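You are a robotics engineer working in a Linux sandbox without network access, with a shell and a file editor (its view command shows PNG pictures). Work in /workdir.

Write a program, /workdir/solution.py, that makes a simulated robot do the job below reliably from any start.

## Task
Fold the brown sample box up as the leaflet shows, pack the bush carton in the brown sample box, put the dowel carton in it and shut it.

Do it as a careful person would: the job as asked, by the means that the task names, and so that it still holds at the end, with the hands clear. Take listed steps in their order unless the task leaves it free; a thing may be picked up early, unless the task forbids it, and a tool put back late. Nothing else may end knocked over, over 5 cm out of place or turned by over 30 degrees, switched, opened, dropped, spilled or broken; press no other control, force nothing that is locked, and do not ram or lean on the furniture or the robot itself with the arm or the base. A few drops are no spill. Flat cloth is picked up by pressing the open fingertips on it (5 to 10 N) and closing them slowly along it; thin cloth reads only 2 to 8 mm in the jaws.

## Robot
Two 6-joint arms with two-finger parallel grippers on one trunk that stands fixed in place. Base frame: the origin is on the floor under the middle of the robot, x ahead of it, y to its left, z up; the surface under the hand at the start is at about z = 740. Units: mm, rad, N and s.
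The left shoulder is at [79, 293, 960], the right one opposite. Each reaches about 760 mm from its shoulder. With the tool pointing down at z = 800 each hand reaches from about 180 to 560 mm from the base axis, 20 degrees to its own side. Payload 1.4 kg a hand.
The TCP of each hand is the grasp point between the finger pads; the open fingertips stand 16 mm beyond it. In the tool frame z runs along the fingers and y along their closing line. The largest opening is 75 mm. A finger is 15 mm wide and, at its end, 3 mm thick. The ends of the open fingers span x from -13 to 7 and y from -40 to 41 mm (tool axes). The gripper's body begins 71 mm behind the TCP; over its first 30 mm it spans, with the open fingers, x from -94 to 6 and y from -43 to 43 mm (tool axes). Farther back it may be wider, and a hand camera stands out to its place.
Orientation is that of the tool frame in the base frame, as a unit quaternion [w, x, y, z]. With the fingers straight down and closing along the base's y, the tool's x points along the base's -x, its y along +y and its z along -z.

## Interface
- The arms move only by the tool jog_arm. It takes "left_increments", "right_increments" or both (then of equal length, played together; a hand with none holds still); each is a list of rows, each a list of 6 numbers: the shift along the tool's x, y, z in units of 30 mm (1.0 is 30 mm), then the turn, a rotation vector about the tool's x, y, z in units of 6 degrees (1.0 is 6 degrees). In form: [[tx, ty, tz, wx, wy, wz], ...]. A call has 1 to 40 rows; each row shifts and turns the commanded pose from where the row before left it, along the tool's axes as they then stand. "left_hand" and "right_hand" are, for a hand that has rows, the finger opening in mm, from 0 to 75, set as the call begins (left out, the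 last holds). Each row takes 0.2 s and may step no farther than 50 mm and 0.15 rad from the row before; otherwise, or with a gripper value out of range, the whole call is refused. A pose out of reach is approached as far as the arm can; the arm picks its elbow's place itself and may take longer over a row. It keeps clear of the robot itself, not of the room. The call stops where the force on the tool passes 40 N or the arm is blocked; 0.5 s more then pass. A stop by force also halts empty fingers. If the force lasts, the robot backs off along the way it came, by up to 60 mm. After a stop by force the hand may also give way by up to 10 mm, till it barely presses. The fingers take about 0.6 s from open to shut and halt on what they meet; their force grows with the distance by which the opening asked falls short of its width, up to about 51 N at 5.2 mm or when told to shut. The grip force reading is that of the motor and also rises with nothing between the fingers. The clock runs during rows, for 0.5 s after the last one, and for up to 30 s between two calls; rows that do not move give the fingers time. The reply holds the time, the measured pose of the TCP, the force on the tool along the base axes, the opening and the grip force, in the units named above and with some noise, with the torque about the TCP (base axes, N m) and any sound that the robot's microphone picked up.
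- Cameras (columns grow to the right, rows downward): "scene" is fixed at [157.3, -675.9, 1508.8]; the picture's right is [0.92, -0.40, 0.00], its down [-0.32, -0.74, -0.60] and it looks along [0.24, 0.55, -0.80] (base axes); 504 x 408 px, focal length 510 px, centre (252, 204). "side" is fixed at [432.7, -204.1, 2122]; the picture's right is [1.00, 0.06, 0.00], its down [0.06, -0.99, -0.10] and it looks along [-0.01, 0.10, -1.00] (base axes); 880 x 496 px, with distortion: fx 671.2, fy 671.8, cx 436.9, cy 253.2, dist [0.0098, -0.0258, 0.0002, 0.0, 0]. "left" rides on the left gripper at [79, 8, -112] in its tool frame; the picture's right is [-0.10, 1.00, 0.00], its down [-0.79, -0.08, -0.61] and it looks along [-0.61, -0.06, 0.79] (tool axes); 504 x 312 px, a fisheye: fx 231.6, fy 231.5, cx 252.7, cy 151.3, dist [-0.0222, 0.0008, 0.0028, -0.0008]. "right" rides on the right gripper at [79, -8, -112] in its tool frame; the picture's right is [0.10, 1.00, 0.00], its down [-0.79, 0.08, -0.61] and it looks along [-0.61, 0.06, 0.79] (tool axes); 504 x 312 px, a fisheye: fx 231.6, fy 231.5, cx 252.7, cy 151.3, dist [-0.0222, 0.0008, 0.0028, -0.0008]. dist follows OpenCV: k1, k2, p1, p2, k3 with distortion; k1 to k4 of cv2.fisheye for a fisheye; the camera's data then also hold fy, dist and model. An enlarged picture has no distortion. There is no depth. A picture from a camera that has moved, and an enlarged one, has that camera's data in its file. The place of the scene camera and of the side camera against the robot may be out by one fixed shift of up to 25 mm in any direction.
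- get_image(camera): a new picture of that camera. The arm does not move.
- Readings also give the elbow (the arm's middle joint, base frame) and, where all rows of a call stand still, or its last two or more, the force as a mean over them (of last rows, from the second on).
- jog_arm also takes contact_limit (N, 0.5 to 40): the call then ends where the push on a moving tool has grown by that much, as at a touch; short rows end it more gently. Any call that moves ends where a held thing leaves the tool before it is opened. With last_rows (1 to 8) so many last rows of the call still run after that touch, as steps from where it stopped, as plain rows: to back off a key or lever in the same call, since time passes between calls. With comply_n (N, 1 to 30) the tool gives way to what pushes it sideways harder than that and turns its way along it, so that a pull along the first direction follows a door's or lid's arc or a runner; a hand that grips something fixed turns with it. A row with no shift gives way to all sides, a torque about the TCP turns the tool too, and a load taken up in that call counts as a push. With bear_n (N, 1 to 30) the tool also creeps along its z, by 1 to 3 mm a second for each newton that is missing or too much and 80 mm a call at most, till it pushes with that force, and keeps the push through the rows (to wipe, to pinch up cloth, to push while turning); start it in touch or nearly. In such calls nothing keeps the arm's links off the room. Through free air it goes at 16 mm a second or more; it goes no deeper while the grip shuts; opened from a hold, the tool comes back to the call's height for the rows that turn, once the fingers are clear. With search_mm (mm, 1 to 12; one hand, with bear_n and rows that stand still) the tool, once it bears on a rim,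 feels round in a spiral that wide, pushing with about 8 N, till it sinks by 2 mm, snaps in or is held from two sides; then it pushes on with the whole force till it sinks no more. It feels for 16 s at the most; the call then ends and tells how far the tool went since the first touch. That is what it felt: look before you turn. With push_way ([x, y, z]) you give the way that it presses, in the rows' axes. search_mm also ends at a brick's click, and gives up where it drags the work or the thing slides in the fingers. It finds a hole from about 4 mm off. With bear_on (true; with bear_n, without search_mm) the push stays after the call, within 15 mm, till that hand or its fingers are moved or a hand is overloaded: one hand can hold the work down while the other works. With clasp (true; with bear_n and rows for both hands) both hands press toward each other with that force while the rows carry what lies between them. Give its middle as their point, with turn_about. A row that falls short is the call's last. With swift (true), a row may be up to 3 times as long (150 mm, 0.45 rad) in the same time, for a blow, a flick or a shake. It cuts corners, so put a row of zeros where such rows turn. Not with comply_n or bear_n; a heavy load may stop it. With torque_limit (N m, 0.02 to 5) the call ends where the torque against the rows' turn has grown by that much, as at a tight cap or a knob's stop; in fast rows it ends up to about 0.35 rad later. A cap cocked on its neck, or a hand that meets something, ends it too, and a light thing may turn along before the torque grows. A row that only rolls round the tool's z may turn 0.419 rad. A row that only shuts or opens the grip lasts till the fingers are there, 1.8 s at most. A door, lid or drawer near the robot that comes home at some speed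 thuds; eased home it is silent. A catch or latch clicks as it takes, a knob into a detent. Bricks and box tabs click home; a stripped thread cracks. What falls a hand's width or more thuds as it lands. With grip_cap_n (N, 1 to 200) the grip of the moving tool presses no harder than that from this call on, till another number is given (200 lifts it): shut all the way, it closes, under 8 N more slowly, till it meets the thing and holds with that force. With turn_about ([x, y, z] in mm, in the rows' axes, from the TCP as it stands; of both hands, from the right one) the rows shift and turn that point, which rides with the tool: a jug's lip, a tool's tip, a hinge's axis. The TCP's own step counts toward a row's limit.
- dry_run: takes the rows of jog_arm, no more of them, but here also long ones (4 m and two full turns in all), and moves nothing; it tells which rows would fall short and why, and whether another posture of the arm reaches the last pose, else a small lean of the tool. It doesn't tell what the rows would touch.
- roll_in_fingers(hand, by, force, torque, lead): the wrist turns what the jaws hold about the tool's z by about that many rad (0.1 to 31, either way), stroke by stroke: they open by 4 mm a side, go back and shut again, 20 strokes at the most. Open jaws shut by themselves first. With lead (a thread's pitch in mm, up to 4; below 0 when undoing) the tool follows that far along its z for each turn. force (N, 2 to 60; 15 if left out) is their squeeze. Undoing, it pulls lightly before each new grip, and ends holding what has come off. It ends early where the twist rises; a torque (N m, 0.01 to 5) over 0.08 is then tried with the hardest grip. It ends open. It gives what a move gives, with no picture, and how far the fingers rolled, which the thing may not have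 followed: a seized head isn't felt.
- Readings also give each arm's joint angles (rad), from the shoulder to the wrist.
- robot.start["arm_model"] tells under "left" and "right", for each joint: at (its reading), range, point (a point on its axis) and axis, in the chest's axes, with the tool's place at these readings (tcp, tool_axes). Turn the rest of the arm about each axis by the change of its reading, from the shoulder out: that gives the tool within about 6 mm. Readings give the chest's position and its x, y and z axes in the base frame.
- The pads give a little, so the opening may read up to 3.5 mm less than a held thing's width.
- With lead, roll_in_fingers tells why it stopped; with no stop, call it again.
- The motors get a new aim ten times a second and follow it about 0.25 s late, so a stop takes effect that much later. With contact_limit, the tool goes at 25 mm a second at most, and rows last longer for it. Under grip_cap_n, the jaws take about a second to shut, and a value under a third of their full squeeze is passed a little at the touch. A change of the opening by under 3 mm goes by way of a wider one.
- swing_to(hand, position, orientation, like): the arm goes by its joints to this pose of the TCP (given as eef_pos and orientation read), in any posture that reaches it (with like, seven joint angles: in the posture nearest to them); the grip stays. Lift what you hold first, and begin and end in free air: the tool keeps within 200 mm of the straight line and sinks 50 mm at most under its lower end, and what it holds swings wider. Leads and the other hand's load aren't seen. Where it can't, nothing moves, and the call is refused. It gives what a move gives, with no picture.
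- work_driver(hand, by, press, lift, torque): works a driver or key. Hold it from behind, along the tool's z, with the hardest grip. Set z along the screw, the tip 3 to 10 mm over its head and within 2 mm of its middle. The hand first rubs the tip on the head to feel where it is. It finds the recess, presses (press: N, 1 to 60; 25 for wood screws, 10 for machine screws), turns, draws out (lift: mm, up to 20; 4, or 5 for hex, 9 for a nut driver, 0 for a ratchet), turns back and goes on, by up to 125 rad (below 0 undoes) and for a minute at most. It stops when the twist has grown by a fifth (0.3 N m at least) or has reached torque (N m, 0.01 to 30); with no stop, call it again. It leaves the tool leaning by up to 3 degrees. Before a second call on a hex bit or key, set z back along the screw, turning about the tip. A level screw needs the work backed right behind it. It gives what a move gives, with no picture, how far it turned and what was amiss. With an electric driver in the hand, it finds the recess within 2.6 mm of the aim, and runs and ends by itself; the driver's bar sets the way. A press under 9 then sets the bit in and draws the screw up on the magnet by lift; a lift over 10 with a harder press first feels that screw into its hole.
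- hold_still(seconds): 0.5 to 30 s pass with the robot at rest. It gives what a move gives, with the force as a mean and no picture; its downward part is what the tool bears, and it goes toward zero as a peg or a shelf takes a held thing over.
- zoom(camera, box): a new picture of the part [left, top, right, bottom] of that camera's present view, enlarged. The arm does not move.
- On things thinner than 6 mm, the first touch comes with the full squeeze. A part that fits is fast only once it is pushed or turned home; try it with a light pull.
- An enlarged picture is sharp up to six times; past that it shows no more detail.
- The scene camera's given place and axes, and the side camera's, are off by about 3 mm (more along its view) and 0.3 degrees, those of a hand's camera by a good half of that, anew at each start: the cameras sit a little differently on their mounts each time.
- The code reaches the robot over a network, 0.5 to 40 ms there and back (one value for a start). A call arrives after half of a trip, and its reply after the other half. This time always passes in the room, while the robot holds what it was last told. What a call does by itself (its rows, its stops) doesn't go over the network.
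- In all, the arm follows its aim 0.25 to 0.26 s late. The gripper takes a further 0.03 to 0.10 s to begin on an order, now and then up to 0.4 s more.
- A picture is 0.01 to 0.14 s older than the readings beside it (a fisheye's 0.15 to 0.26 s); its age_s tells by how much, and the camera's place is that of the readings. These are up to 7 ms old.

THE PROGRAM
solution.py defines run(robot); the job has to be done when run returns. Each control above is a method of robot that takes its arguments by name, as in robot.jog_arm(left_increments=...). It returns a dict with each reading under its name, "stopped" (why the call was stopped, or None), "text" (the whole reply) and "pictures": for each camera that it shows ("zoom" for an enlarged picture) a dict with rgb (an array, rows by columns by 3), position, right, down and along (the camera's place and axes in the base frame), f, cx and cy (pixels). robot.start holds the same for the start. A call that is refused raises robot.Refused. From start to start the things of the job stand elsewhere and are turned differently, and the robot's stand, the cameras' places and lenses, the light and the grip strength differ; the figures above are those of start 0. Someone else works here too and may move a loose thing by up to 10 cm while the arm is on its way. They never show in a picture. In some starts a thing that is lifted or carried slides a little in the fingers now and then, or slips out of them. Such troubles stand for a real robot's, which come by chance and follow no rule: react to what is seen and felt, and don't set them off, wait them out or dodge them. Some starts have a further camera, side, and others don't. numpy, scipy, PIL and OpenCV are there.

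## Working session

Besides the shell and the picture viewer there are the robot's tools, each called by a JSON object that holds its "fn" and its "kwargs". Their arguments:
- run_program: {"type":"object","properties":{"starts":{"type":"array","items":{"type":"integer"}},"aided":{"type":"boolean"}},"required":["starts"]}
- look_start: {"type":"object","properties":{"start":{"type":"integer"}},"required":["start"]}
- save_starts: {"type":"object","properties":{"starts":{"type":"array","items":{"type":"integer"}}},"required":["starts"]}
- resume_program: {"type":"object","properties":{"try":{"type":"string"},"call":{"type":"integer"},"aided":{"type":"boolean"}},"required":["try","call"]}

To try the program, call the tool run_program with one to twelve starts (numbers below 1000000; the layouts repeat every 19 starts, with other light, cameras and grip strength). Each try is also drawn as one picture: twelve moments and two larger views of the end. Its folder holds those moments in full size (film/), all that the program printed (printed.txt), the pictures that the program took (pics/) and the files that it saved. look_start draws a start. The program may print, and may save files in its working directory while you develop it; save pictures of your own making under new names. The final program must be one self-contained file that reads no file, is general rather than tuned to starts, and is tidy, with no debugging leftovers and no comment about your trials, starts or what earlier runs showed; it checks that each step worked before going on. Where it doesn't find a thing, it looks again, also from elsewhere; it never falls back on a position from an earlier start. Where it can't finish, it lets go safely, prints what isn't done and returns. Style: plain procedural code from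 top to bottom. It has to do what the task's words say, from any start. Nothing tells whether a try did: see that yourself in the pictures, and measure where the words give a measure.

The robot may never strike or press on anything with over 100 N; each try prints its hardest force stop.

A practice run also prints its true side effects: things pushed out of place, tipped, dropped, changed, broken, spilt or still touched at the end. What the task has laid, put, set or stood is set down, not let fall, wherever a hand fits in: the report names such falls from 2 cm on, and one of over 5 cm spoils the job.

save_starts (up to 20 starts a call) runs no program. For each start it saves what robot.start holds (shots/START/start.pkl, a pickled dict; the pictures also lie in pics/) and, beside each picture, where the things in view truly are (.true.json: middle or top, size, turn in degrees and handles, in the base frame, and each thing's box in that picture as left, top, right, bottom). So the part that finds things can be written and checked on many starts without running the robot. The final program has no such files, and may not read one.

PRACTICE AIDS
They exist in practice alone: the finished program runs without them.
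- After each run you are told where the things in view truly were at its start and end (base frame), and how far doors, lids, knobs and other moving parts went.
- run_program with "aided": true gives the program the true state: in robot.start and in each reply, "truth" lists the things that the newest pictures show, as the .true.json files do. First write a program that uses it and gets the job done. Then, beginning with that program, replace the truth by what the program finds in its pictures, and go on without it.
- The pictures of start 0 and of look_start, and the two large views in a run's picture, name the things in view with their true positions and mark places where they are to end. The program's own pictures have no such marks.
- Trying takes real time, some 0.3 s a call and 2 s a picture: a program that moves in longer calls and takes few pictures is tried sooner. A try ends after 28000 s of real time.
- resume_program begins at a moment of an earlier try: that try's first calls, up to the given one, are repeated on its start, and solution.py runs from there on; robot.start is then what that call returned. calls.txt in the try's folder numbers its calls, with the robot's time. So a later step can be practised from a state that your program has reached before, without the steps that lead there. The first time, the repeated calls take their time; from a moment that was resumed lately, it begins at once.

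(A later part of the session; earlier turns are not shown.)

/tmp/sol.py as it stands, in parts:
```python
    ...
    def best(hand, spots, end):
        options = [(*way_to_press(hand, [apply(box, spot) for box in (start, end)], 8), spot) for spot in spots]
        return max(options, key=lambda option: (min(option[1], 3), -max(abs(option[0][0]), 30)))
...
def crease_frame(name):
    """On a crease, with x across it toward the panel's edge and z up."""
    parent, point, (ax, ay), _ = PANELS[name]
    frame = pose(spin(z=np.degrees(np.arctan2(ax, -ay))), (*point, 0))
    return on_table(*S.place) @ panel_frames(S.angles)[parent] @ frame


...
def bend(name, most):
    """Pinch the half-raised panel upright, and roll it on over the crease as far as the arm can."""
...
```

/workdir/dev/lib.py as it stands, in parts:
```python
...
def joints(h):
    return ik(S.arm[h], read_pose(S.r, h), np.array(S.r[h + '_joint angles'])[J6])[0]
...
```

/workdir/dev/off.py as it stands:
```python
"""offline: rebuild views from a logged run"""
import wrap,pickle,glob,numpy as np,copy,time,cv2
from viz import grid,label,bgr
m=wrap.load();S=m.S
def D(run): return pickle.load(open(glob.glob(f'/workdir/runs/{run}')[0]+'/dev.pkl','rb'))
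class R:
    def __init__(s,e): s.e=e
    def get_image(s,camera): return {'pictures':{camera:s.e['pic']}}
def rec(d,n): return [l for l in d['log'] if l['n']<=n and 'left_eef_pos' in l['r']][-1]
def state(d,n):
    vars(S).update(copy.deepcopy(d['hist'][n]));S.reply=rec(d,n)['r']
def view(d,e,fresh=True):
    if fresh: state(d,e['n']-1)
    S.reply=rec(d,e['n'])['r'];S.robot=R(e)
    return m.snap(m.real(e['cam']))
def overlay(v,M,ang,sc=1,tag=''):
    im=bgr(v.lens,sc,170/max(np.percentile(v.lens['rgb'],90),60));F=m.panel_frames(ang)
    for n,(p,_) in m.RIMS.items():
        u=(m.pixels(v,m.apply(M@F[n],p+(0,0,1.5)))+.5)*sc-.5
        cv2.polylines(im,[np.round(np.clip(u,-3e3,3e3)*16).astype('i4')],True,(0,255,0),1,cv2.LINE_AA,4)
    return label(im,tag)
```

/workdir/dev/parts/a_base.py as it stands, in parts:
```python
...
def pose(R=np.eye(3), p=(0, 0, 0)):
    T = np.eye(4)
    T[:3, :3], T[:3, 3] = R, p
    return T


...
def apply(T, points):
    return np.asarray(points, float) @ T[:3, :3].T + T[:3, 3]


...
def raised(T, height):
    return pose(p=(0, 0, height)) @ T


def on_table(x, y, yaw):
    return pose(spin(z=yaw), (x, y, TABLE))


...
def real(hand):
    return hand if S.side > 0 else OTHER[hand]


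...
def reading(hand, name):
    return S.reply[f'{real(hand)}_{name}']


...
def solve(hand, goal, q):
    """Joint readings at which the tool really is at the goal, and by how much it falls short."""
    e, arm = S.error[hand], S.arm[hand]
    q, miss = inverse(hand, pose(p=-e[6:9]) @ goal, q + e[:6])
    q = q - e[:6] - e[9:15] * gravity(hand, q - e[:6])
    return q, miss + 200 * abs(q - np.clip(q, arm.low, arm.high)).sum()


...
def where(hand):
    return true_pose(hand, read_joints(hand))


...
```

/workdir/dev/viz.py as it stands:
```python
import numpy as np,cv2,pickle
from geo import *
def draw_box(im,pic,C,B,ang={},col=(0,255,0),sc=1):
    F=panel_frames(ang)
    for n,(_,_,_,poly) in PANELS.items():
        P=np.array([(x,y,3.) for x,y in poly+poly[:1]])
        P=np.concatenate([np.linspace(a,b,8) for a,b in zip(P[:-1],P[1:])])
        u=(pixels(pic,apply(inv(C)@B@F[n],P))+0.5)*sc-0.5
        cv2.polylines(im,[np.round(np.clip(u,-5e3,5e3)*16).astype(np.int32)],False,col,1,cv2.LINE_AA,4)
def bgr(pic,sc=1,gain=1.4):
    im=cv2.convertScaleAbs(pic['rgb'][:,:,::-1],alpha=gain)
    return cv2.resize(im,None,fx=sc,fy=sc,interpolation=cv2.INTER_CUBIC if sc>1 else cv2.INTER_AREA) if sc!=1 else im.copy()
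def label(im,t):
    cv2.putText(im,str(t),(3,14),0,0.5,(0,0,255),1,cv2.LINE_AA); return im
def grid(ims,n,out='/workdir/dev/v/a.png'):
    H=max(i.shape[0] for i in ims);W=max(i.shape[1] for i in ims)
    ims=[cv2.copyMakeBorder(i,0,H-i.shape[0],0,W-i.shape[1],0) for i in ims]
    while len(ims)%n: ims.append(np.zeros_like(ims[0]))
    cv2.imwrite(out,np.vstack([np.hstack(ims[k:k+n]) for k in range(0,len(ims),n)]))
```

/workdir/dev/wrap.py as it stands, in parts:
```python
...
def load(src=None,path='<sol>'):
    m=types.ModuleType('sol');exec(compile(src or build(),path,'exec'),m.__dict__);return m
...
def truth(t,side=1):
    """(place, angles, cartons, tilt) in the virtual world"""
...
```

```bash
cd /workdir; cat runs/065_start9/printed.txt | head -50; cat runs/065_start15/printed.txt | head -60
```

```text
== find_blank True call 12 t9 [319 -74 158]
14 t12 carton bush l True [437 229 152] [2.  4.  0.8]
23 t25 carton dowel l True [587 314  81] [ 0.4  7.5 -0.3]
== park_cartons True call 29 t34 [319 -74 158]
32 t38 look r  [319 -70 157]  d[-0.4  4.  -0.6]  
41 t55 look r  [341 -40 175]  d[-1.4  2.5 -0.4]  
== lay_out_blank True call 59 t72 [342 -43 176]
62 t82 look r  [340 -41 176]  d[-2.2  1.7  0.7] fside 2/0 
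76 t102 look r  [344 -39 176]  d[0.7 3.9 0.8] fside 17/20 
90 t122 look r  [346 -42 176]  d[0.1 1.9 0.1] fside 32/34 
100 t146 look r  [353 -40 177]  d[-1.   1.  -0.1] fside 85/84 
110 t160 look r  [388 -23 175]  d[-2.   2.2 -0.1]  
113 t164 look r  [388 -20 175]  d[-2.3  5.2 -0.2] nside 1/0 
126 t183 look r  [387 -21 175]  d[-2.2  3.6 -0.4] nside 1/0 
139 t202 look r  [384 -19 175]  d[-3.1  4.4 -0.2] nside 1/0 
152 t221 look r  [384 -20 175]  d[-1.9  3.3 -0.1] nside 18/20 
165 t241 look r  [385 -19 175]  d[-1.4  3.9 -0.3] nside 29/31 
  [169] ['raise_panel', 'attempt'] stopped in row 1 (right hand): the held thing left the tool; the commanded pose is now the measured one
lift: stopped in row 1 (right hand): the held thing left the tool; the commanded pose is now the measured one
173 t251 look r  [382 -20 175]  d[-1.7  3.7 -0.5] nside 30/31 
183 t274 look r  [386 -22 175]  d[-1.3 -0.7 -0.3] nside 79/78 
196 t297 look r  [393 -22 175]  d[-1.1  0.9 -0.3] nside 69/68 
210 t322 look r  [400 -22 174]  d[-0.7  1.3 -0.5] nside 84/83 
== fold_sides True call 210 t322 [401 -24 175]
220 t335 look r  [367 -26 177]  d[-3.3  0.6 -0.2]  
223 t338 look r  [371 -26 177]  d[ 0.1  0.9 -0.1] nbear 0/-0 fbear -3/-3 
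236 t375 look r  [371 -26 177]  d[ 0.9  0.8 -0.1] nbear 93/89 fbear -4/-3 
  [242] ['fold', 'fold_ear'] stopped in row 4 (right hand): the held thing left the tool; the commanded pose is now the measured one
250 t408 look r  [371 -22 177]  d[-0.9  3.6 -0.1] nbear 94/89 fbear 91/90 
253 t414 look l  [372 -24 176]  d[ 0.6  2.  -0.2] nbear 94/89 inne -1/0 
266 t433 look l  [371 -23 176]  d[-0.5  2.   0. ] nbear 94/89 inne 15/15 
279 t453 look l  [371 -21 176]  d[-0.9  3.1 -0.1] nbear 94/89 inne 28/27 
293 t474 look l  [372 -19 176]  d[0.  2.9 0.1] nbear 94/88 inne 37/37 
296 t480 look l  [372 -22 176]  d[-0.  -0.3 -0.3] nfear 0/-0 ffear -2/-2 nbear 94/88 
309 t517 look l  [371 -21 176]  d[-0.3  0.  -0.2] nfear 81/81 ffear -2/-2 nbear 94/88 
  [315] ['fold', 'fold_ear'] stopped in row 22 (left hand): the held thing left the tool; the commanded pose is now the measured one
323 t549 look l  [370 -22 176]  d[-0.6  0.2 -0.5] nfear 81/81 ffear 81/80 nbear 94/88 
== fold_ears True call 323 t549 [371 -22 177]
  [345] ['attempt', 'roll_front'] heard: click, click
351 t608 look l  [370 -21 177]  d[-0.3 -0.4 -0.4] nbear 94/88 fron 88/90 
== fold_front True call 351 t608 [371 -21 177]
354 t616 look r  [369 -21 177]  d[-1.3  0.4 -0.4] nbear 94/88 fwing -0/0 
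368 t636 look r  [372 -22 176]  d[ 1.3 -1.1 -0.7] nbear 94/88 fwing 19/20 
382 t657 look r  [372 -22 176]  d[ 0.9 -1.2 -0.7] nbear 94/88 fwing 34/35 
392 t689 look r  [377 -28 176]  d[ 1.2 -0.5 -0. ] nbear 94/88 fwing 90/89 
402 t710 look r  [393 -21 177]  d[ 1.3  2.9 -0.3] nbear 94/88 
405 t713 look r  [393 -24 177]  d[ 1.4 -0.6 -0.3] nbear 94/88 nwing -4/0 
418 t733 look r  [391 -22 177]  d[ 0.2  0.8 -0.2] nbear 94/88 nwing -4/0 
431 t752 look r  [390 -22 177]  d[-0.2  1.9 -0.1] nbear 94/88 nwing -4/0 
445 t772 look r  [389 -21 177]  d[-0.2  1.3 -0.3] nbear 94/88 nwing -4/0 
== find_blank True call 12 t9 [425 182 192]
14 t13 carton bush r True [ 403 -162  127] [1.6 2.2 0. ]
24 t29 carton bush l True [287 -27  91] [ 2.1 -8.5  1.1]
33 t44 carton dowel r True [ 610 -142   26] [ 2.1 -3.7  0.1]
42 t59 carton dowel r True [ 474 -179   26] [ 1.2 -2.4  0.5]
52 t76 carton dowel l True [287 -28  88] [ 2.2 -7.3 -0.6]
== park_cartons True call 59 t87 [425 182 192]
62 t92 look r  [427 180 192]  d[ 2.  -2.1 -0. ]  
71 t112 look r  [348 -25 179]  d[ 1.5 -0.3 -0.7]  
== lay_out_blank True call 89 t129 [347 -24 180]
92 t140 look r  [344 -21 180]  d[-2.4  3.8  0.7] fside 0/0 
106 t160 look r  [342 -24 180]  d[-2.1  1.1  0.4] fside -0/0 
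120 t181 look r  [346 -23 180]  d[-1.3  2.9  0.7] fside 19/20 
134 t202 look r  [348 -23 180]  d[-1.8  3.8  0.8] fside 32/33 
144 t227 look r  [357 -24 181]  d[-2.5 -0.6  0. ] fside 85/85 ffear 0/-4 fbear 0/-4 
154 t240 look r  [388 -24 175]  d[-3.9  0.2 -0. ] ffear 0/-4 fbear 0/-4 
157 t244 look r  [388 -23 175]  d[-3.9  1.6  0.1] nside 2/0 ffear 0/-4 fbear 0/-4 
170 t265 look r  [385 -22 175]  d[-4.8  2.1  0. ] nside 13/14 ffear 0/-4 fbear 0/-4 
183 t285 look r  [384 -24 175]  d[-3.1  0.1 -0.3] nside 19/20 ffear 0/-4 fbear 0/-4 
196 t306 look r  [382 -22 175]  d[-3.8  1.5  0.1] nside 24/24 ffear 0/-4 fbear 0/-4 
210 t327 look r  [380 -23 174]  d[-3.5  1.3  0. ] nside 36/37 ffear 0/-4 fbear 0/-4 
220 t349 look r  [389 -21 174]  d[-2.5  0.5  0.1] nside 79/78 ffear 0/-4 fbear 0/-4 
233 t372 look r  [393 -22 173]  d[-2.9  0.5 -0. ] nside 76/75 ffear 0/-4 fbear 0/-4 
246 t397 look r  [398 -25 173]  d[-3.1 -1.1  0.1] nside 83/82 ffear 0/-4 fbear 0/-4 
== fold_sides True call 246 t397 [401 -24 173]
256 t411 look r  [366 -24 177]  d[-5.8 -0.8 -0.3] ffear 0/-4 fbear 0/-4 
259 t414 look r  [371 -24 177]  d[-1.5 -1.1  0.1] ffear 0/-4 nbear 1/0 fbear -5/-4 
272 t451 look r  [372 -25 177]  d[-1.8 -1.3  0. ] nbear 92/90 fbear -5/-4 
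  [278] ['fold', 'fold_ear'] stopped in row 6 (left hand): the held thing left the tool; the commanded pose is now the measured one
286 t483 look r  [374 -19 175]  d[-3.2  0.1  0.4] nbear 93/90 fbear 91/89 
289 t490 look l  [377 -21 174]  d[ 0.2 -1.8  0.1] inne 0/0 
302 t509 look l  [375 -21 174]  d[-1.9 -0.8 -0.1] inne 15/15 
315 t528 look l  [375 -20 174]  d[-2.2 -0.4 -0.2] inne 26/26 
  [320] ['attempt', 'lift'] stopped in row 3 (right hand): the held thing left the tool; the commanded pose is now the measured one
329 t549 look l  [374 -19 174]  d[-1.8 -0.5 -0.1] inne 31/31 
332 t553 look l  [377 -21 174]  d[ 0.8 -1.7 -0.1] nfear 1/0 ffear -4/-4 
345 t590 look l  [377 -20 174]  d[-0.  -1.7 -0.4] nfear 82/80 ffear -4/-4 
  [351] ['fold', 'fold_ear'] stopped in row 5 (right hand): the held thing left the tool; the commanded pose is now the measured one
359 t622 look l  [375 -23 175]  d[-0.3 -2.1 -0.1] nfear 82/80 ffear 82/81 
== fold_ears True call 359 t622 [375 -20 175]
375 t659 look l False [375 -23 175]  d[-0.5  3.4  7.4] fron 51/48 top 20/1 inne 60/45 
378 t666 look r  [373 -25 167]  d[-2.8  0.9 -0.2] fron 40/48 top 9/1 
388 t681 look r  [368 -28 176]  d[-3.2  2.  -0.4] fron 38/42 top 8/1 inne 43/48 
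  [412] ['attempt', 'roll_front'] heard: click, click
418 t742 look l  [371 -27 177]  d[-0.5  2.2  0.7] fron 94/90 
== fold_front True call 418 t742 [372 -29 176]
421 t750 look r  [370 -32 176]  d[-1.5 -2.9 -0.3] fwing -0/0 
436 t771 look r  [373 -34 175]  d[ 1.7 -5.2 -0.5] fwing 12/15 
450 t792 look r  [372 -33 176]  d[ 0.3 -3.7 -0.5] fwing 31/30 
460 t824 look r  [375 -40 176]  d[ 0.8 -3.4 -0.4] fwing 90/88 
470 t845 look r  [390 -20 177]  d[-2.7  2.2 -0.7] nfear 85/90 ffear 82/90 
473 t849 look r  [392 -24 178]  d[-0.8 -1.9 -0.2] nfear 85/90 nwing -4/0 
  [479] ['attempt', 'lift'] stopped in row 2 (left hand): the held thing left the tool; the commanded pose is now the measured one
488 t870 look r  [394 -20 179]  d[-1.1 -1.3 -0. ] nfear 85/90 nwing -3/0 
502 t890 look r  [392 -21 179]  d[-1.4 -2.5  0.3] nfear 85/90 nwing 20/21 
516 t910 look r  [392 -21 178]  d[-1.5 -2.4  0.2] nfear 85/90 nwing 37/37 
527 t945 look r  [396 -17 178]  d[-1.1 -1.3  0. ] nfear 85/90 nwing 80/80 
542 t970 look r  [398 -17 181]  d[-0.5 -2.9  0. ] nfear 85/90 nwing 82/81 
557 t997 look r  [400 -18 182]  d[ 0.4 -3.6 -0.1] nfear 85/90 nwing 88/87 
567 t1012 look r  [382 -15 176]  d[-1.5  0.9 -0.4] nfear 82/90 ffear 80/90 
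```

```bash
cd /workdir/dev; python tr.py 065_start2 62 149; echo; python tr.py 065_start9 113 152; echo;  python tr.py 065_start9 405 458
```

```text
63 travel r [-89  31  71][-152   31   71] w63 G0 F8  [332 -35 185]  
64 lift r [-86  34   5][-149   33    1] w62 G0 F17    
65 fingers r [-95  33   3][-148   33    1] w53 G0 F14    
66 fingers r [-96  33   3][-148   32    1] w51 G5 F13    
67 lift r [-96  32   4][-147   32    7] w51 G4 F15 fside:6   
68 lift r [-97  32   4][-145   32   13] w49 G12 F14 fside:12   
69 lift r [-96  33   4][-140   32   21] w47 G0 F12 fside:0   
70 lift r [-97  33   3][-133   32   25] w43 G0 F11    
71 lift r [-96  32   4][-127   32   30] w40 G0 F8    
72 lift    
73 lift r [-96  31   4][-146   32   52] w70 G0 F2    
74 lift r [-79  31  81][-148   30   81] w70 G0 F5  [330 -36 185]  
75 travel r [-99  30  92][-174   30   92] w75 G0 F3    
77 travel r [-88  31  73][-152   31   73] w64 G0 F9    
78 lift r [-86  34   5][-150   33    1] w63 G0 F17    
79 fingers r [-96  33   3][-149   33    1] w53 G0 F14    
80 fingers r [-97  32   3][-148   32    1] w51 G6 F13  [332 -36 185]  
81 lift r [-96  32   3][-147   32    6] w51 G6 F15 fside:6   
82 lift r [-95  32   4][-145   32   12] w51 G20 F15 fside:12   
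83 lift r [-98  35   3][-141   34   20] w46 G0 F12 fside:0 [329 -37 184]  
84 lift r [-99  34   3][-136   34   25] w43 G0 F12    
85 lift r [-98  34   4][-129   34   30] w40 G0 F7    
86 lift    
87 lift r [-98  33   5][-149   34   53] w70 G0 F1    
88 lift r [-78  30  79][-148   31   79] w70 G0 F9 fside:2 [326 -38 184]  
89 travel r [-99  29  92][-174   29   93] w75 G0 F2    
91 travel r [-90  33  74][-153   32   73] w63 G0 F5    
92 lift r [-87  34   4][-149   34    1] w62 G0 F16    
93 fingers r [-95  33   3][-149   33    1] w53 G0 F14    
94 fingers r [-96  33   3][-148   33    1] w51 G8 F12  [328 -37 184]  
95 lift r [-96  32   3][-147   32    7] w51 G7 F15 fside:8   
96 lift r [-99  34   3][-145   34   13] w47 G0 F15 fside:0 [326 -38 184]  
97 lift r [-99  34   3][-139   34   19] w43 G0 F13    
98 lift r [-99  34   3][-133   34   24] w40 G0 F11    
99 lift r [-99  34   4][-127   34   28] w37 G0 F8    
100 lift    
101 lift r [-99  32   4][-150   33   52] w70 G0 F2    
102 lift r [-78  32  82][-148   32   82] w70 G0 F3 fside:2   
103 travel r [-99  30  91][-174   30   92] w75 G0 F2    
105 travel r [-88  32  72][-151   33   72] w63 G0 F4    
106 lift r [-85  33   4][-147   33    0] w62 G0 F16    
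107 fingers r [-93  31   3][-146   31    1] w53 G0 F14    
108 fingers r [-95  32   3][-146   32    1] w51 G4 F14    
109 lift r [-95  31   4][-146   31    7] w51 G3 F15 fside:8   
110 lift r [-95  31   4][-144   31   13] w49 G12 F15 fside:15   
111 lift r [-94  32   5][-140   32   22] w49 G11 F16 fside:26   
112 lift r [-93  32   5][-136   32   30] w49 G12 F12 fside:35   
113 lift r [-93  32   6][-130   31   37] w48 G8 F12 fside:46   
114 lift    
115 lift r [-92  31   4][-144   32   51] w70 G0 F3 fside:21   
116 lift r [-77  32  82][-147   32   82] w70 G0 F7    
117 travel r [-98  28  92][-174   28   93] w75 G0 F3    
119 travel r [-89  32  73][-149   31   72] w60 G0 F9    
120 lift r [-86  33   4][-146   33    0] w60 G0 F16    
121 fingers r [-95  32   3][-144   32    1] w50 G2 F13    
122 fingers r [-95  32   3][-144   32    1] w49 G11 F13    
123 lift r [-94  31   3][-143   31    7] w49 G11 F15 fside:27   
124 lift r [-96  32   5][-141   31   14] w46 G14 F16 fside:35   
125 lift r [-95  32   5][-137   32   22] w46 G14 F15 fside:46   
126 lift r [-94  32   5][-133   32   29] w46 G14 F15 fside:56   
127 lift r [-93  32   7][-127   32   36] w45 G10 F10 fside:67   
128 lift    
129 lift r [-92  32   4][-144   33   51] w70 G0 F7 fside:35   
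130 lift r [-79  30  81][-148   30   80] w70 G0 F6    
131 travel r [-97  29  89][-172   29   90] w75 G0 F3    
133 fingers r [-96  30  89][-170   30   90] w75 G0 F2    
134 retreat r [-143   12  190][-217   12  202] w75 G0 F7    
135 travel r [-96  32  90][-171   32   89] w75 G0 F9    
137 fingers r [-91  37  91][-166   36   90] w75 G0 F5    
138 travel r [-102   31   91][-177   30   92] w75 G0 F1    
140 travel r [-148    9   82][-83   8  82] w66 G0 F9    
141 bend r [-147    9   19][-81   9  19] w66 G0 F7    
142 bend r [-105   10   12][-74  10  13] w31 G10 F6 fside:42 [302 -39 185]  
143 bend r [-77   9  14] w3 G29 F8 fside:141 ffear:-6 fbear:-6 [327 -34 185]  
144 bend fside:143 ffear:-14 fbear:-14   
145 bend r [-97  10  19] w3 G22 F10 fside:86 ffear:-1 fbear:-1 [333 -31 184]  
146 fingers r [-118    9   14][-69   9  18] w50 G0 F1 fside:84   
147 bend r [-117    9   82][-68  10  82] w50 G0 F2    
148 travel r [-18  29  87][-93  29  86] w75 G0 F1    

114 travel r [90 41 77][153  41  77] w63 G0 F2  [390 -25 175]  
115 lift r [90 39  3][153  39   1] w63 G0 F14    
116 fingers r [94 39  3][149  39   1] w55 G4 F13  [388 -25 176]  
117 lift r [93 40  3][147  40   6] w55 G4 F13 nside:6   
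118 lift r [95 40  3][146  40  12] w52 G8 F13 nside:12   
119 lift r [96 40  4][140  40  20] w46 G0 F12 nside:0   
120 lift r [96 40  4][133  40  26] w43 G0 F11    
121 lift r [96 40  4][127  40  30] w40 G0 F9    
122 lift    
123 lift r [98 40  6][149  40  54] w70 G0 F9    
124 lift r [79 39 78][149  39  79] w70 G0 F2    
125 travel r [98 38 89][173  38  89] w75 G0 F1    
127 travel r [89 40 75][152  40  75] w63 G0 F3    
128 lift r [90 39  4][153  39   1] w63 G0 F14    
129 fingers r [95 39  3][149  39   1] w54 G7 F13    
130 lift r [94 40  3][148  40   6] w54 G6 F14 nside:6   
131 lift r [95 40  4][145  40  13] w51 G6 F13 nside:12   
132 lift r [97 39  3][141  40  20] w47 G0 F13 nside:0   
133 lift r [97 40  4][133  40  26] w43 G0 F11    
134 lift r [97 40  4][127  40  30] w40 G0 F10    
135 lift    
136 lift r [98 41  6][148  40  54] w69 G0 F4    
137 lift r [78 41 79][148  41  80] w70 G0 F4    
138 travel r [97 39 89][172  39  89] w75 G0 F4    
140 travel r [90 39 77][153  40  77] w63 G0 F1    
141 lift r [90 39  4][153  39   1] w63 G0 F13    
142 fingers r [94 39  3][149  39   1] w55 G4 F13  [385 -24 175]  
143 lift r [93 41  3][147  41   6] w54 G5 F14 nside:6   
144 lift r [94 41  3][145  40  12] w51 G4 F13 nside:12   
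145 lift r [94 41  5][141  41  22] w50 G12 F15 nside:23   
146 lift r [93 41  5][136  41  30] w50 G12 F12 nside:33   
147 lift r [92 41  5][130  41  37] w49 G12 F11 nside:43   
148 lift    
149 lift r [93 41  6][145  41  53] w70 G0 F5 nside:20   
150 lift r [78 40 78][148  40  79] w71 G0 F6    
151 travel r [98 39 89][173  39  89] w75 G0 F3    

406 travel r [ 86 222  76][141 222  76] w55 G0 F2  [391 -24 178]  
407 lift r [ 88 218   2][143 218  -1] w55 G0 F13    
408 fingers r [ 91 217   1][137 217  -1] w47 G9 F13    
409 lift r [ 90 218   1][137 218   4] w47 G8 F15 nwing:7   
410 lift r [ 92 218   1][133 218   9] w41 G0 F13 nwing:0   
411 lift r [ 92 218   2][128 218  16] w39 G0 F12    
412 lift r [ 92 218   2][122 218  20] w35 G0 F11    
413 lift r [ 93 218   2][116 218  22] w32 G0 F11    
414 lift    
415 lift r [ 93 218   4][144 217  53] w70 G0 F2    
416 lift r [ 74 219  79][144 220  80] w70 G0 F3    
417 travel r [ 92 219  90][167 219  90] w75 G0 F1    
419 travel r [ 87 220  75][142 220  75] w55 G0 F3    
420 lift r [ 89 219   1][144 219  -1] w55 G0 F14    
421 fingers r [ 91 219   1][137 219  -1] w46 G3 F13    
422 lift r [ 92 220   1][137 220   4] w45 G2 F12 nwing:6 [390 -24 177]  
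423 lift r [ 91 220   2][135 220  10] w44 G10 F11 nwing:13   
424 lift r [ 94 219   2][129 219  15] w38 G0 F11 nwing:0   
425 lift r [ 94 218   2][125 219  20] w35 G0 F14    
426 lift r [ 94 219   2][118 219  23] w32 G0 F13    
427 lift    
428 lift r [ 95 220   4][145 220  52] w69 G0 F3    
429 lift r [ 75 219  79][145 219  79] w70 G0 F4    
430 travel r [ 92 217  89][167 218  89] w75 G0 F2    
432 travel r [ 86 219  74][141 219  74] w55 G0 F2    
433 lift r [ 90 219   1][145 219  -1] w55 G0 F13    
434 fingers r [ 92 218   1][137 218  -1] w45 G3 F13    
435 fingers r [ 93 218   1][137 218  -1] w44 G10 F13    
436 lift r [ 93 219   1][136 219   4] w44 G8 F14 nwing:7   
437 lift r [ 95 218   2][133 219   9] w39 G0 F12 nwing:0   
438 lift r [ 94 218   2][127 219  14] w35 G0 F13    
439 lift r [ 94 219   2][121 219  18] w32 G0 F14    
440 lift r [ 94 219   2][116 219  20] w28 G0 F11    
441 lift    
442 lift r [ 96 219   4][146 219  52] w70 G0 F7    
443 lift r [ 74 220  79][144 220  79] w70 G0 F2    
444 travel r [ 93 219  89][168 219  89] w75 G0 F1    
446 travel r [ 84 228  77][139 228  76] w55 G0 F2    
447 lift r [ 85 222   3][140 222   0] w55 G0 F14    
448 fingers r [ 90 223   3][136 223   0] w46 G5 F13    
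449 lift r [ 90 223   2][135 223   5] w46 G4 F15 nwing:7   
450 lift r [ 90 223   3][134 223  10] w44 G12 F15 nwing:13   
451 lift r [ 89 224   3][130 224  19] w44 G10 F13 nwing:25   
452 lift r [ 88 224   3][125 224  25] w43 G9 F10 nwing:35   
453 lift r [ 88 225   3][120 225  31] w43 G7 F10 nwing:44   
454 lift    
455 lift r [ 88 226   5][140 226  52] w70 G0 F3 nwing:21   
456 lift r [ 75 228  81][145 228  82] w70 G0 F5    
457 travel r [ 94 220  91][169 220  91] w75 G0 F2    
```

```bash
cd /workdir/dev; cat > lifts.py <<'EOF'
"""statistics of the lift passes"""
import sys,glob
from off import *
for run in [r for a in sys.argv[1:] for r in sorted(glob.glob(f'/workdir/runs/{a}*'))]:
    d=pickle.load(open(run+'/dev.pkl','rb'));seq=[];cur=None
    for l in d['log']:
        if 'lift' in l['stack']:
            if cur is None: cur=[];seq.append(cur)
            cur.append(l)
        else: cur=None
    for c in seq:
        if c[0]['n'] not in d['hist']: continue
        side=d['hist'][c[0]['n']].get('side',1)
        tr=[wrap.truth(l['r'].get('truth'),side) for l in c]
        state(d,c[0]['n'])
        h=[h for h in m.HANDS if m.real(h)+'_increments' in c[0]['args']][0]
        T=m.where(h);best=None
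        for n in m.CREASES:
            if m.CREASES[n][0]!=h: continue
            p=m.apply(m.inv(m.crease_frame(n))@T,m.TIP);q=m.apply(m.inv(m.on_table(*S.place))@T,m.TIP)
            e=np.linalg.norm(q[:2]-m.PANELS[n][3].mean(0))
            if best is None or e<best[0]: best=(e,n)
        n=best[1];a0=tr[0][1].get(n,0)
        if a0>6: continue
        out=[]
        for l,t in zip(c[1:8],tr[1:8]):
            if l['name']!='jog_arm' or l['n'] not in d['hist']: continue
            state(d,l['n']);T=m.where(h);w=m.reading(h,'width')
            C=m.crease_frame(n);Tc=m.inv(C)@T
            lean=np.degrees(np.arcsin(Tc[1,2]))
            tx=5 if (Tc[:3,0][2]<-.1) else -8 if Tc[:3,0][2]>.1 else 0
            tp=m.apply(Tc,[(tx,-w/2,16),(tx,w/2,16)]);tp=tp[np.argsort(tp[:,0])]
            roll=np.degrees(np.arctan2(tp[1,2]-tp[0,2],tp[1,0]-tp[0,0]))
            if 'fingers' in l['stack'] or not out: out.append(f"x{tp[0,0]:.1f} dz{tp[0,2]-tp[1,2]:.1f} w{w:.1f} G{m.reading(h,'gripper_force'):.0f}");r0=roll
            else:
                out.append(f"[r{roll-r0:.1f} a{t[1].get(n,0):.1f} G{m.reading(h,'gripper_force'):.0f}]")
                if roll>16: break
        top=max(t[1].get(n,0) for t in tr)
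        print(run[-9:],c[0]['n'],n[:6],f'lean{lean:.0f} a{a0:.0f}','OK ' if top>30 else 'BAD',f'{top:.0f}','|'.join(out))
EOF
python lifts.py 064 065
```

```text
4_start15 102 far si lean0 a0 OK  44 x-6.9 dz3.6 w62.6 G0|[r0.6 a0.2 G0]|[r0.8 a0.2 G4]|[r7.2 a6.3 G4]|[r14.4 a13.5 G11]|[r24.9 a24.2 G12]
4_start15 188 near s lean-15 a0 OK  44 x-0.1 dz2.6 w62.9 G0|[r-0.1 a0.2 G6]|[r5.7 a5.8 G5]|[r12.4 a12.8 G14]|[r23.4 a24.1 G11]
64_start2 81 far si lean0 a0 BAD 23 x-4.5 dz4.0 w62.5 G0|[r0.6 a0.2 G0]|[r0.9 a0.0 G2]|[r0.7 a0.0 G6]|[r7.7 a6.0 G7]|[r13.1 a12.2 G19]|[r23.9 a22.9 G18]
64_start7 81 far si lean1 a0 OK  43 x-3.9 dz3.4 w62.7 G0|[r0.6 a0.2 G2]|[r0.6 a0.0 G5]|[r6.5 a5.7 G5]|[r13.1 a12.5 G13]|[r23.9 a23.3 G12]
64_start7 131 near s lean-14 a0 OK  43 x1.9 dz2.7 w63.7 G0|[r-0.4 a0.3 G2]|[r-0.2 a0.3 G8]|[r5.5 a5.6 G7]|[r12.6 a13.1 G13]|[r22.9 a23.5 G12]
64_start7 227 inner lean2 a0 OK  37 x1.1 dz2.5 w61.9 G0|[r-0.3 a0.4 G2]|[r-0.5 a0.5 G6]|[r5.1 a5.7 G5]|[r12.0 a11.3 G16]|[r22.6 a17.8 G16]
64_start9 99 far si lean1 a0 OK  44 x-4.1 dz3.8 w63.4 G0|[r1.0 a0.1 G2]|[r1.0 a-0.0 G6]|[r7.0 a5.9 G7]|[r13.3 a12.4 G30]|[r24.0 a23.4 G31]
64_start9 163 near s lean0 a0 OK  44 x-0.3 dz2.6 w62.9 G0|[r-0.4 a0.1 G6]|[r5.7 a6.0 G5]|[r12.4 a12.6 G11]|[r23.0 a23.5 G9]
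64_start9 269 inner lean-14 a0 OK  36 x0.3 dz2.6 w61.8 G0|[r-0.1 a0.2 G4]|[r5.6 a5.3 G3]|[r12.1 a10.4 G14]|[r22.5 a16.8 G12]
5_start15 93 far si lean1 a0 BAD 13 x-4.2 dz3.6 w62.6 G0|x4.0 dz2.3 w54.0 G2|x5.4 dz2.3 w51.0 G5|[r5.9 a5.8 G5]|[r12.9 a12.7 G9]|[r24.1 a0.0 G0]
5_start15 107 far si lean1 a0 OK  44 x-3.4 dz3.5 w63.2 G0|x4.3 dz2.3 w53.5 G1|x5.8 dz2.0 w51.5 G9|[r5.5 a5.8 G8]|[r12.5 a12.9 G15]|[r23.2 a23.7 G15]
5_start15 158 near s lean-14 a0 OK  33 x-0.9 dz2.8 w62.8 G0|x3.7 dz2.5 w53.5 G4|[r5.6 a5.3 G3]|[r12.3 a12.2 G12]|[r22.8 a23.0 G8]
5_start15 290 inner lean0 a0 OK  36 x-3.1 dz2.5 w61.9 G0|x1.9 dz2.5 w52.9 G6|[r6.3 a6.0 G5]|[r12.9 a11.3 G11]|[r23.7 a17.6 G10]
5_start15 422 far wi lean-0 a0 OK  44 x-3.8 dz4.0 w54.6 G0|x5.0 dz2.5 w45.4 G0|x7.8 dz2.3 w42.4 G0|x9.4 dz2.2 w39.8 G8|[r7.3 a7.2 G8]|[r14.2 a14.2 G16]|[r24.8 a24.9 G17]
5_start15 474 near w lean0 a0 BAD 7 x1.6 dz2.8 w54.9 G0|x2.9 dz2.7 w45.2 G1|x4.2 dz2.5 w43.8 G9|[r6.8 a6.8 G16]|[r11.7 a-0.0 G0]|[r14.2 a0.0 G0]|[r25.4 a0.0 G0]
5_start15 489 near w lean0 a0 OK  45 x2.0 dz2.8 w54.6 G0|x3.4 dz2.8 w45.6 G1|x5.0 dz2.6 w43.5 G11|[r6.9 a6.9 G10]|[r13.4 a13.4 G33]|[r24.3 a24.5 G32]
5_start15 571 flap lean0 a1 BAD 23 x-1.5 dz2.7 w54.7 G0|x4.3 dz1.9 w45.8 G6|[r5.6 a5.9 G5]|[r12.4 a12.8 G12]|[r22.7 a23.3 G12]
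65_start2 63 far si lean0 a0 BAD 12 x-5.3 dz3.9 w62.5 G0|x3.3 dz2.5 w53.3 G0|x5.0 dz2.3 w51.1 G5|[r6.2 a5.7 G4]|[r12.5 a12.2 G12]|[r23.8 a0.1 G0]
65_start2 77 far si lean-0 a0 BAD 12 x-5.0 dz3.9 w63.3 G0|x4.3 dz2.3 w53.3 G0|x5.3 dz2.3 w51.4 G6|[r6.0 a5.8 G6]|[r12.5 a12.5 G20]|[r24.3 a0.1 G0]
65_start2 91 far si lean-0 a2 BAD 8 x-4.7 dz3.8 w62.5 G0|x3.9 dz2.5 w53.3 G0|x4.9 dz2.4 w51.4 G8|[r6.4 a8.2 G7]|[r13.9 a0.1 G0]|[r23.8 a0.1 G0]
65_start2 105 far si lean1 a2 OK  46 x-6.6 dz3.8 w62.5 G0|x1.3 dz2.7 w53.3 G0|x3.7 dz2.4 w51.1 G4|[r6.3 a8.0 G3]|[r12.8 a14.7 G12]|[r23.5 a25.5 G11]
65_start2 163 near s lean-14 a0 OK  43 x-0.4 dz2.7 w62.9 G0|x4.2 dz2.7 w53.3 G3|x5.6 dz2.4 w51.4 G5|[r5.7 a5.5 G6]|[r12.6 a12.4 G12]|[r23.4 a23.2 G12]
65_start7 81 far si lean1 a0 BAD 1 x-4.0 dz3.6 w62.7 G0|x4.0 dz2.3 w54.2 G3|[r5.9 a1.3 G0]|[r12.0 a1.3 G0]|[r23.2 a1.3 G0]
65_start7 94 far si lean1 a1 BAD 12 x-5.3 dz3.8 w62.7 G0|x4.1 dz2.3 w53.0 G2|x5.2 dz2.3 w50.4 G2|x7.1 dz2.0 w47.5 G6|[r5.5 a5.4 G5]|[r12.5 a12.5 G16]|[r23.2 a0.1 G0]
65_start7 109 far si lean1 a3 OK  47 x-4.4 dz3.8 w62.7 G0|x3.6 dz2.4 w54.0 G2|x5.0 dz2.4 w51.4 G8|[r6.0 a8.6 G7]|[r12.6 a15.4 G20]|[r23.5 a26.8 G6]
65_start7 160 near s lean0 a0 OK  33 x-1.6 dz2.9 w62.9 G0|x2.7 dz2.7 w54.0 G6|[r6.1 a6.0 G5]|[r12.8 a12.7 G11]|[r23.9 a23.7 G9]
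65_start7 277 inner lean1 a0 OK  36 x-1.7 dz2.6 w61.6 G0|x2.7 dz2.3 w52.9 G6|[r5.9 a5.4 G6]|[r12.8 a10.9 G9]|[r23.7 a17.6 G12]
65_start9 63 far si lean1 a0 OK  43 x-4.1 dz3.7 w63.4 G0|x4.3 dz2.3 w53.8 G2|x6.2 dz2.3 w50.9 G5|[r5.9 a5.9 G6]|[r12.8 a12.9 G14]|[r23.4 a23.7 G13]
65_start9 114 near s lean0 a0 BAD 12 x-1.6 dz2.7 w62.7 G0|x2.9 dz2.5 w54.6 G4|[r6.0 a5.9 G4]|[r12.7 a12.4 G8]|[r24.0 a0.0 G0]
65_start9 127 near s lean0 a0 BAD 12 x-1.3 dz2.9 w62.7 G0|x3.2 dz2.5 w54.1 G7|[r5.7 a5.6 G6]|[r12.6 a12.3 G6]|[r23.6 a0.1 G0]
65_start9 140 near s lean1 a0 OK  43 x-1.4 dz2.9 w62.6 G0|x2.5 dz2.6 w54.6 G4|[r5.8 a5.6 G5]|[r12.3 a11.8 G4]|[r23.1 a22.8 G12]
65_start9 254 inner lean0 a0 OK  36 x-1.2 dz2.8 w61.9 G0|x2.1 dz2.5 w53.4 G8|[r6.1 a5.6 G7]|[r12.8 a11.0 G7]|[r23.4 a17.2 G20]
65_start9 355 far wi lean-0 a0 OK  44 x-4.3 dz4.0 w54.7 G0|x4.9 dz2.5 w45.4 G0|x6.0 dz2.4 w42.6 G5|[r6.6 a6.6 G5]|[r13.6 a13.7 G18]|[r23.9 a24.3 G18]
65_start9 406 near w lean-0 a0 BAD 7 x1.0 dz2.9 w55.0 G0|x3.5 dz2.6 w46.7 G9|[r6.6 a6.8 G8]|[r13.7 a0.1 G0]|[r24.6 a0.1 G0]
65_start9 419 near w lean0 a0 BAD 13 x2.1 dz2.7 w54.9 G0|x4.2 dz2.7 w45.6 G3|[r6.8 a6.5 G2]|[r13.5 a13.2 G10]|[r24.9 a0.1 G0]
65_start9 432 near w lean-0 a0 BAD 7 x3.0 dz2.5 w54.6 G0|x5.1 dz2.6 w45.1 G3|x5.8 dz2.5 w44.0 G10|[r6.8 a6.7 G8]|[r13.8 a0.1 G0]|[r24.7 a0.1 G0]
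65_start9 446 near w lean14 a0 OK  44 x-1.8 dz3.1 w54.7 G0|x3.0 dz2.5 w45.8 G5|[r6.5 a6.6 G4]|[r13.2 a13.4 G12]|[r24.4 a24.8 G10]
65_start9 524 flap lean0 a1 BAD 24 x-0.9 dz3.0 w54.7 G0|x4.9 dz2.1 w46.4 G9|[r5.6 a6.0 G8]|[r12.6 a13.1 G10]|[r23.4 a24.2 G15]
```

```bash
cd /workdir/dev; python tr.py 065_start9 523 584; echo; python tr.py 065_start2 253 258; python - <<'EOF'
from off import *
import traceback
d=D('065_start2');state(d,132)
print(S.joints['right'].round(2),S.arm['right'].low,S.arm['right'].high)
ch=m.choose
def c(*a,**k):
    r=ch(*a,**k);print(r);return r
m.choose=c
class Rb:
    def jog_arm(s,**k): raise KeyError
S.robot=Rb()
try: m.bend('far side',55)
except Exception: traceback.print_exc(limit=-3)
EOF
```

```text
524 travel r [-30 328  77][-30 273  78] w55 G0 F1  [381 -22 177]  
525 lift r [-31 329  -1][-31 274   2] w55 G0 F13    
526 fingers r [-31 326  -1][-31 280   1] w46 G9 F10    
527 lift r [-31 325   4][-31 279   1] w46 G8 F15 flap:6   
528 lift r [-31 323   9][-31 280   2] w43 G10 F14 flap:13   
529 lift r [-31 318  18][-31 280   3] w41 G15 F15 flap:24   
530 lift r [-37 313  23][-39 280   4] w38 G0 F12 fwing:74 flap:9   
531 lift r [-38 306  27][-39 280   4] w34 G0 F10 fwing:57 flap:8   
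532 lift    
533 lift r [-37 331  54][-39 280   6] w70 G0 F5 fwing:50   
534 lift r [-29 333  77][-29 263  77] w70 G0 F4 fwing:71   
535 travel r [-29 357  86][-29 282  85] w75 G0 F0    
537 travel r [-32 328  79][-32 273  79] w55 G0 F1    
538 lift r [-31 327  -1][-31 272   2] w55 G0 F15    
539 fingers r [-31 325  -1][-31 281   2] w45 G0 F12  [382 -25 176]  
540 fingers r [-31 324  -1][-31 281   2] w43 G8 F12    
541 lift r [-32 323   4][-31 280   1] w43 G8 F16 flap:13   
542 lift r [-31 321  10][-32 281   3] w41 G14 F15 flap:21   
543 lift r [-31 318  18][-31 279   4] w41 G15 F15 flap:31   
544 lift r [-32 313  25][-32 277   4] w41 G14 F12 flap:41   
545 lift r [-32 308  32][-33 277   6] w39 G5 F14 fwing:60 flap:52   
546 lift    
547 lift r [-33 327  53][-34 276   5] w70 G0 F6 fwing:50 flap:25   
548 lift r [-28 333  77][-27 263  76] w70 G0 F2 fwing:71   
549 travel r [-26 357  86][-27 282  86] w75 G0 F2    
551 travel r [-31 325  77][-30 274  77] w51 G0 F1    
552 lift r [-29 325  -1][-29 274   2] w51 G0 F14    
553 fingers r [-30 321  -1][-30 280   1] w41 G2 F12  [383 -29 176]  
554 fingers r [-29 321   0][-30 282   2] w39 G13 F14    
555 lift r [-30 320   4][-30 280   2] w40 G15 F16 flap:29   
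556 lift r [-30 318  10][-30 280   3] w38 G16 F15 flap:38   
557 lift r [-30 314  17][-30 278   4] w38 G14 F16 flap:49   
558 lift r [-30 310  23][-30 277   4] w38 G14 F17 flap:59   
559 lift r [-30 305  29][-31 277   6] w36 G14 F12 fwing:59 flap:70   
560 lift    
561 lift r [-32 327  52][-33 276   5] w69 G0 F6 fwing:49 flap:38   
562 lift r [-28 332  76][-28 262  76] w70 G0 F2 fwing:71   
563 travel r [-28 358  86][-28 283  86] w75 G0 F1    
565 travel r [-30 327  82][-30 267  82] w60 G0 F5    
566 bend r [-32 324  19][-32 265  19] w60 G0 F2    
567 bend r [-30 292  14][-30 261  14] w31 G1 F5  [381  -9 177]  
568 bend r [-30 274  27][-30 262  25] w13 G22 F13 flap:65 [381  -6 177]  
569 bend    
570 bend r [-30 270  28][-30 266  29] w4 G17 F9    
571 fingers r [-28 313   7][-29 241  26] w75 G0 F2 flap:38 [380  -3 177]  
572 bend r [-29 330  83][-29 255  83] w75 G0 F3    
573 travel r [-28 355  87][-28 280  87] w75 G0 F1    
575 travel r [-30 325  83][-30 266  83] w59 G0 F6    
576 bend r [-32 325  18][-32 266  18] w59 G0 F2    
577 bend r [-30 289  13][-30 263  13] w26 G0 F1  [378  20 178]  
578 bend r [-30 275  26][-30 262  24] w14 G20 F10 flap:63   
579 bend flap:65   
580 bend r [-30 268  27] w3 G20 F7 flap:69 [380  17 177]  
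581 fingers r [-30 315   6][-30 243  26] w75 G0 F1 flap:38 [379  21 177]  
582 bend r [-29 330  83][-29 255  83] w75 G0 F6    
583 travel r [-29 355  86][-29 280  86] w75 G0 F1    

254 travel l [   2 -171   71] w0 G39 F5  [366 -22 176]  
255 hold_down l [  13 -172    1] w0 G39 F19    
256 travel r [-113  124   93][-79 111  97] w36 G0 F9    
257 fold_ear r [-117  125   32][-83 113  35] w36 G0 F9    
258 fingers r [-86 118  35][-83 117  36] w3 G2 F1 fside:80 fbear:16 [370 -20 175]  stopped in row 1 (right hand): the held thing left the tool;
[0.45 0.87 1.13 1.22 1.6  1.87] [-2.58309 -1.53589  0.03491 -1.53589  0.03491 -2.05949] [3.01942 2.05949 3.05433 1.53589 3.10669 2.05949]
((0, -10, -1), np.float64(6.326431205018764))Traceback (most recent call last):
  File "<sol>", line 333, in move
  File "<sol>", line 312, in play
  File "<stdin>", line 10, in jog_arm
KeyError
```

```bash
cd /workdir/dev; python - <<'EOF'
from off import *
import traceback
d=D('065_start2')
for n in (131,135):
    state(d,n)
    S.place=d['hist'][n+1]['place'];S.angles=dict(d['hist'][n+1]['angles'])
    print(S.joints['right'].round(2),S.place,S.angles['far side'])
    ch=m.choose
    def c(*a,ch=ch,**k):
        r=ch(*a,**k);print(r);return r
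    m.choose=c
    class Rb:
        def jog_arm(s,**k): raise KeyError
    S.robot=Rb()
    try: m.bend('far side',55)
    except Exception: traceback.print_exc(limit=-3)
    m.choose=ch
state(d,137)
print(S.joints['right'].round(2), S.goal['right'][0].round(2))
T=S.goal['right'][0];back=T@m.pose(p=(0,0,-50))
for G in (T,back,m.raised(back,60)): print(m.solve('right',G,S.joints['right']))
EOF
grep -n "13[0-9]" /workdir/runs/065_start2/calls.txt | head -12 | cut -c1-200
```

```text
[0.45 0.89 1.1  1.24 1.6  1.87] [327.99080892 -42.35710705 183.73138046] 33.42035813382286
((0, -10, -1), np.float64(6.326402764731569))
[0.45 0.9  1.08 1.25 1.6  1.87] [333.90988768 -36.95502413 183.48502204] 33.78772199186743
((0, -30, -1), np.float64(11.092104575719958))
[0.44 0.9  1.08 1.26 1.6  1.86] [[ -0.07   1.    -0.01 464.41]
 [  1.     0.07  -0.   -65.28]
 [ -0.    -0.01  -1.   846.88]
 [  0.     0.     0.     1.  ]]
(array([0.44472801, 0.89714379, 1.0783105 , 1.26232418, 1.59602682, 1.860855  ]), np.float64(0.0007402838221572289))
(array([0.44451513, 0.88601461, 0.89970377, 1.45206282, 1.59602883, 1.86064261]), np.float64(0.001482302248012254))
(array([0.44447136, 1.04188933, 0.32328225, 1.5991624 , 1.59586812, 1.86097319]), np.float64(96.61327940260492))
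91:91 130.0 s jog_arm
92:92 132.9 s jog_arm
93:93 133.7 s jog_arm
94:94 134.4 s jog_arm
95:95 135.5 s jog_arm
96:96 137.0 s jog_arm
97:97 138.3 s jog_arm
98:98 139.4 s jog_arm
130:130 187.7 s jog_arm
131:131 188.8 s jog_arm
132:132 188.8 s get_image
133:133 189.8 s jog_armTraceback (most recent call last):
  File "<sol>", line 333, in move
  File "<sol>", line 308, in play
  File "<sol>", line 292, in plan_rows
RuntimeError: the right hand cannot reach its goal
Traceback (most recent call last):
RuntimeError: the right hand cannot reach its goal
```

```bash
cd /workdir/dev; python - <<'EOF'
from off import *
import traceback
d=D('065_start2')
n=131
state(d,n)
S.place=d['hist'][n+1]['place'];S.angles=dict(d['hist'][n+1]['angles'])
sv=m.solve;log=[]
def s(h,g,q):
    r=sv(h,g,q);log.append((q.round(2),r[0].round(2),round(r[1],1),g[:3,3].round()));return r
tv=m.travel
def t(*a,**k):
    m.solve=s;return tv(*a,**k)
m.travel=t
try: m.bend('far side',55)
except Exception: pass
for l in log[:3]+log[-4:]: print(*l)
EOF
```

```text
[0.45 0.89 1.1  1.24 1.6  1.87] [ 0.66  2.06  0.05  1.61  1.6  -1.06] 330.8 [444. -45. 838.]
[ 0.66  2.06  0.05  1.61  1.6  -1.06] [ 0.66  2.06  0.05  1.61  1.6  -1.06] 330.8 [444. -45. 838.]
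[0.45 0.89 1.1  1.24 1.6  1.87] [0.46 0.92 1.03 1.29 1.6  1.75] 0.0 [460. -60. 846.]
[0.47 1.   0.89 1.39 1.6  1.52] [0.48 1.04 0.82 1.44 1.6  1.4 ] 0.0 [444. -53. 845.]
[0.48 1.04 0.82 1.44 1.6  1.4 ] [0.49 1.09 0.74 1.5  1.6  1.28] 0.0 [438. -52. 844.]
[0.49 1.09 0.74 1.5  1.6  1.28] [0.5  1.13 0.66 1.55 1.6  1.16] 3.1 [432. -52. 844.]
[0.5  1.13 0.66 1.55 1.6  1.16] [0.51 1.17 0.58 1.6  1.6  1.05] 14.6 [427. -53. 844.]
```

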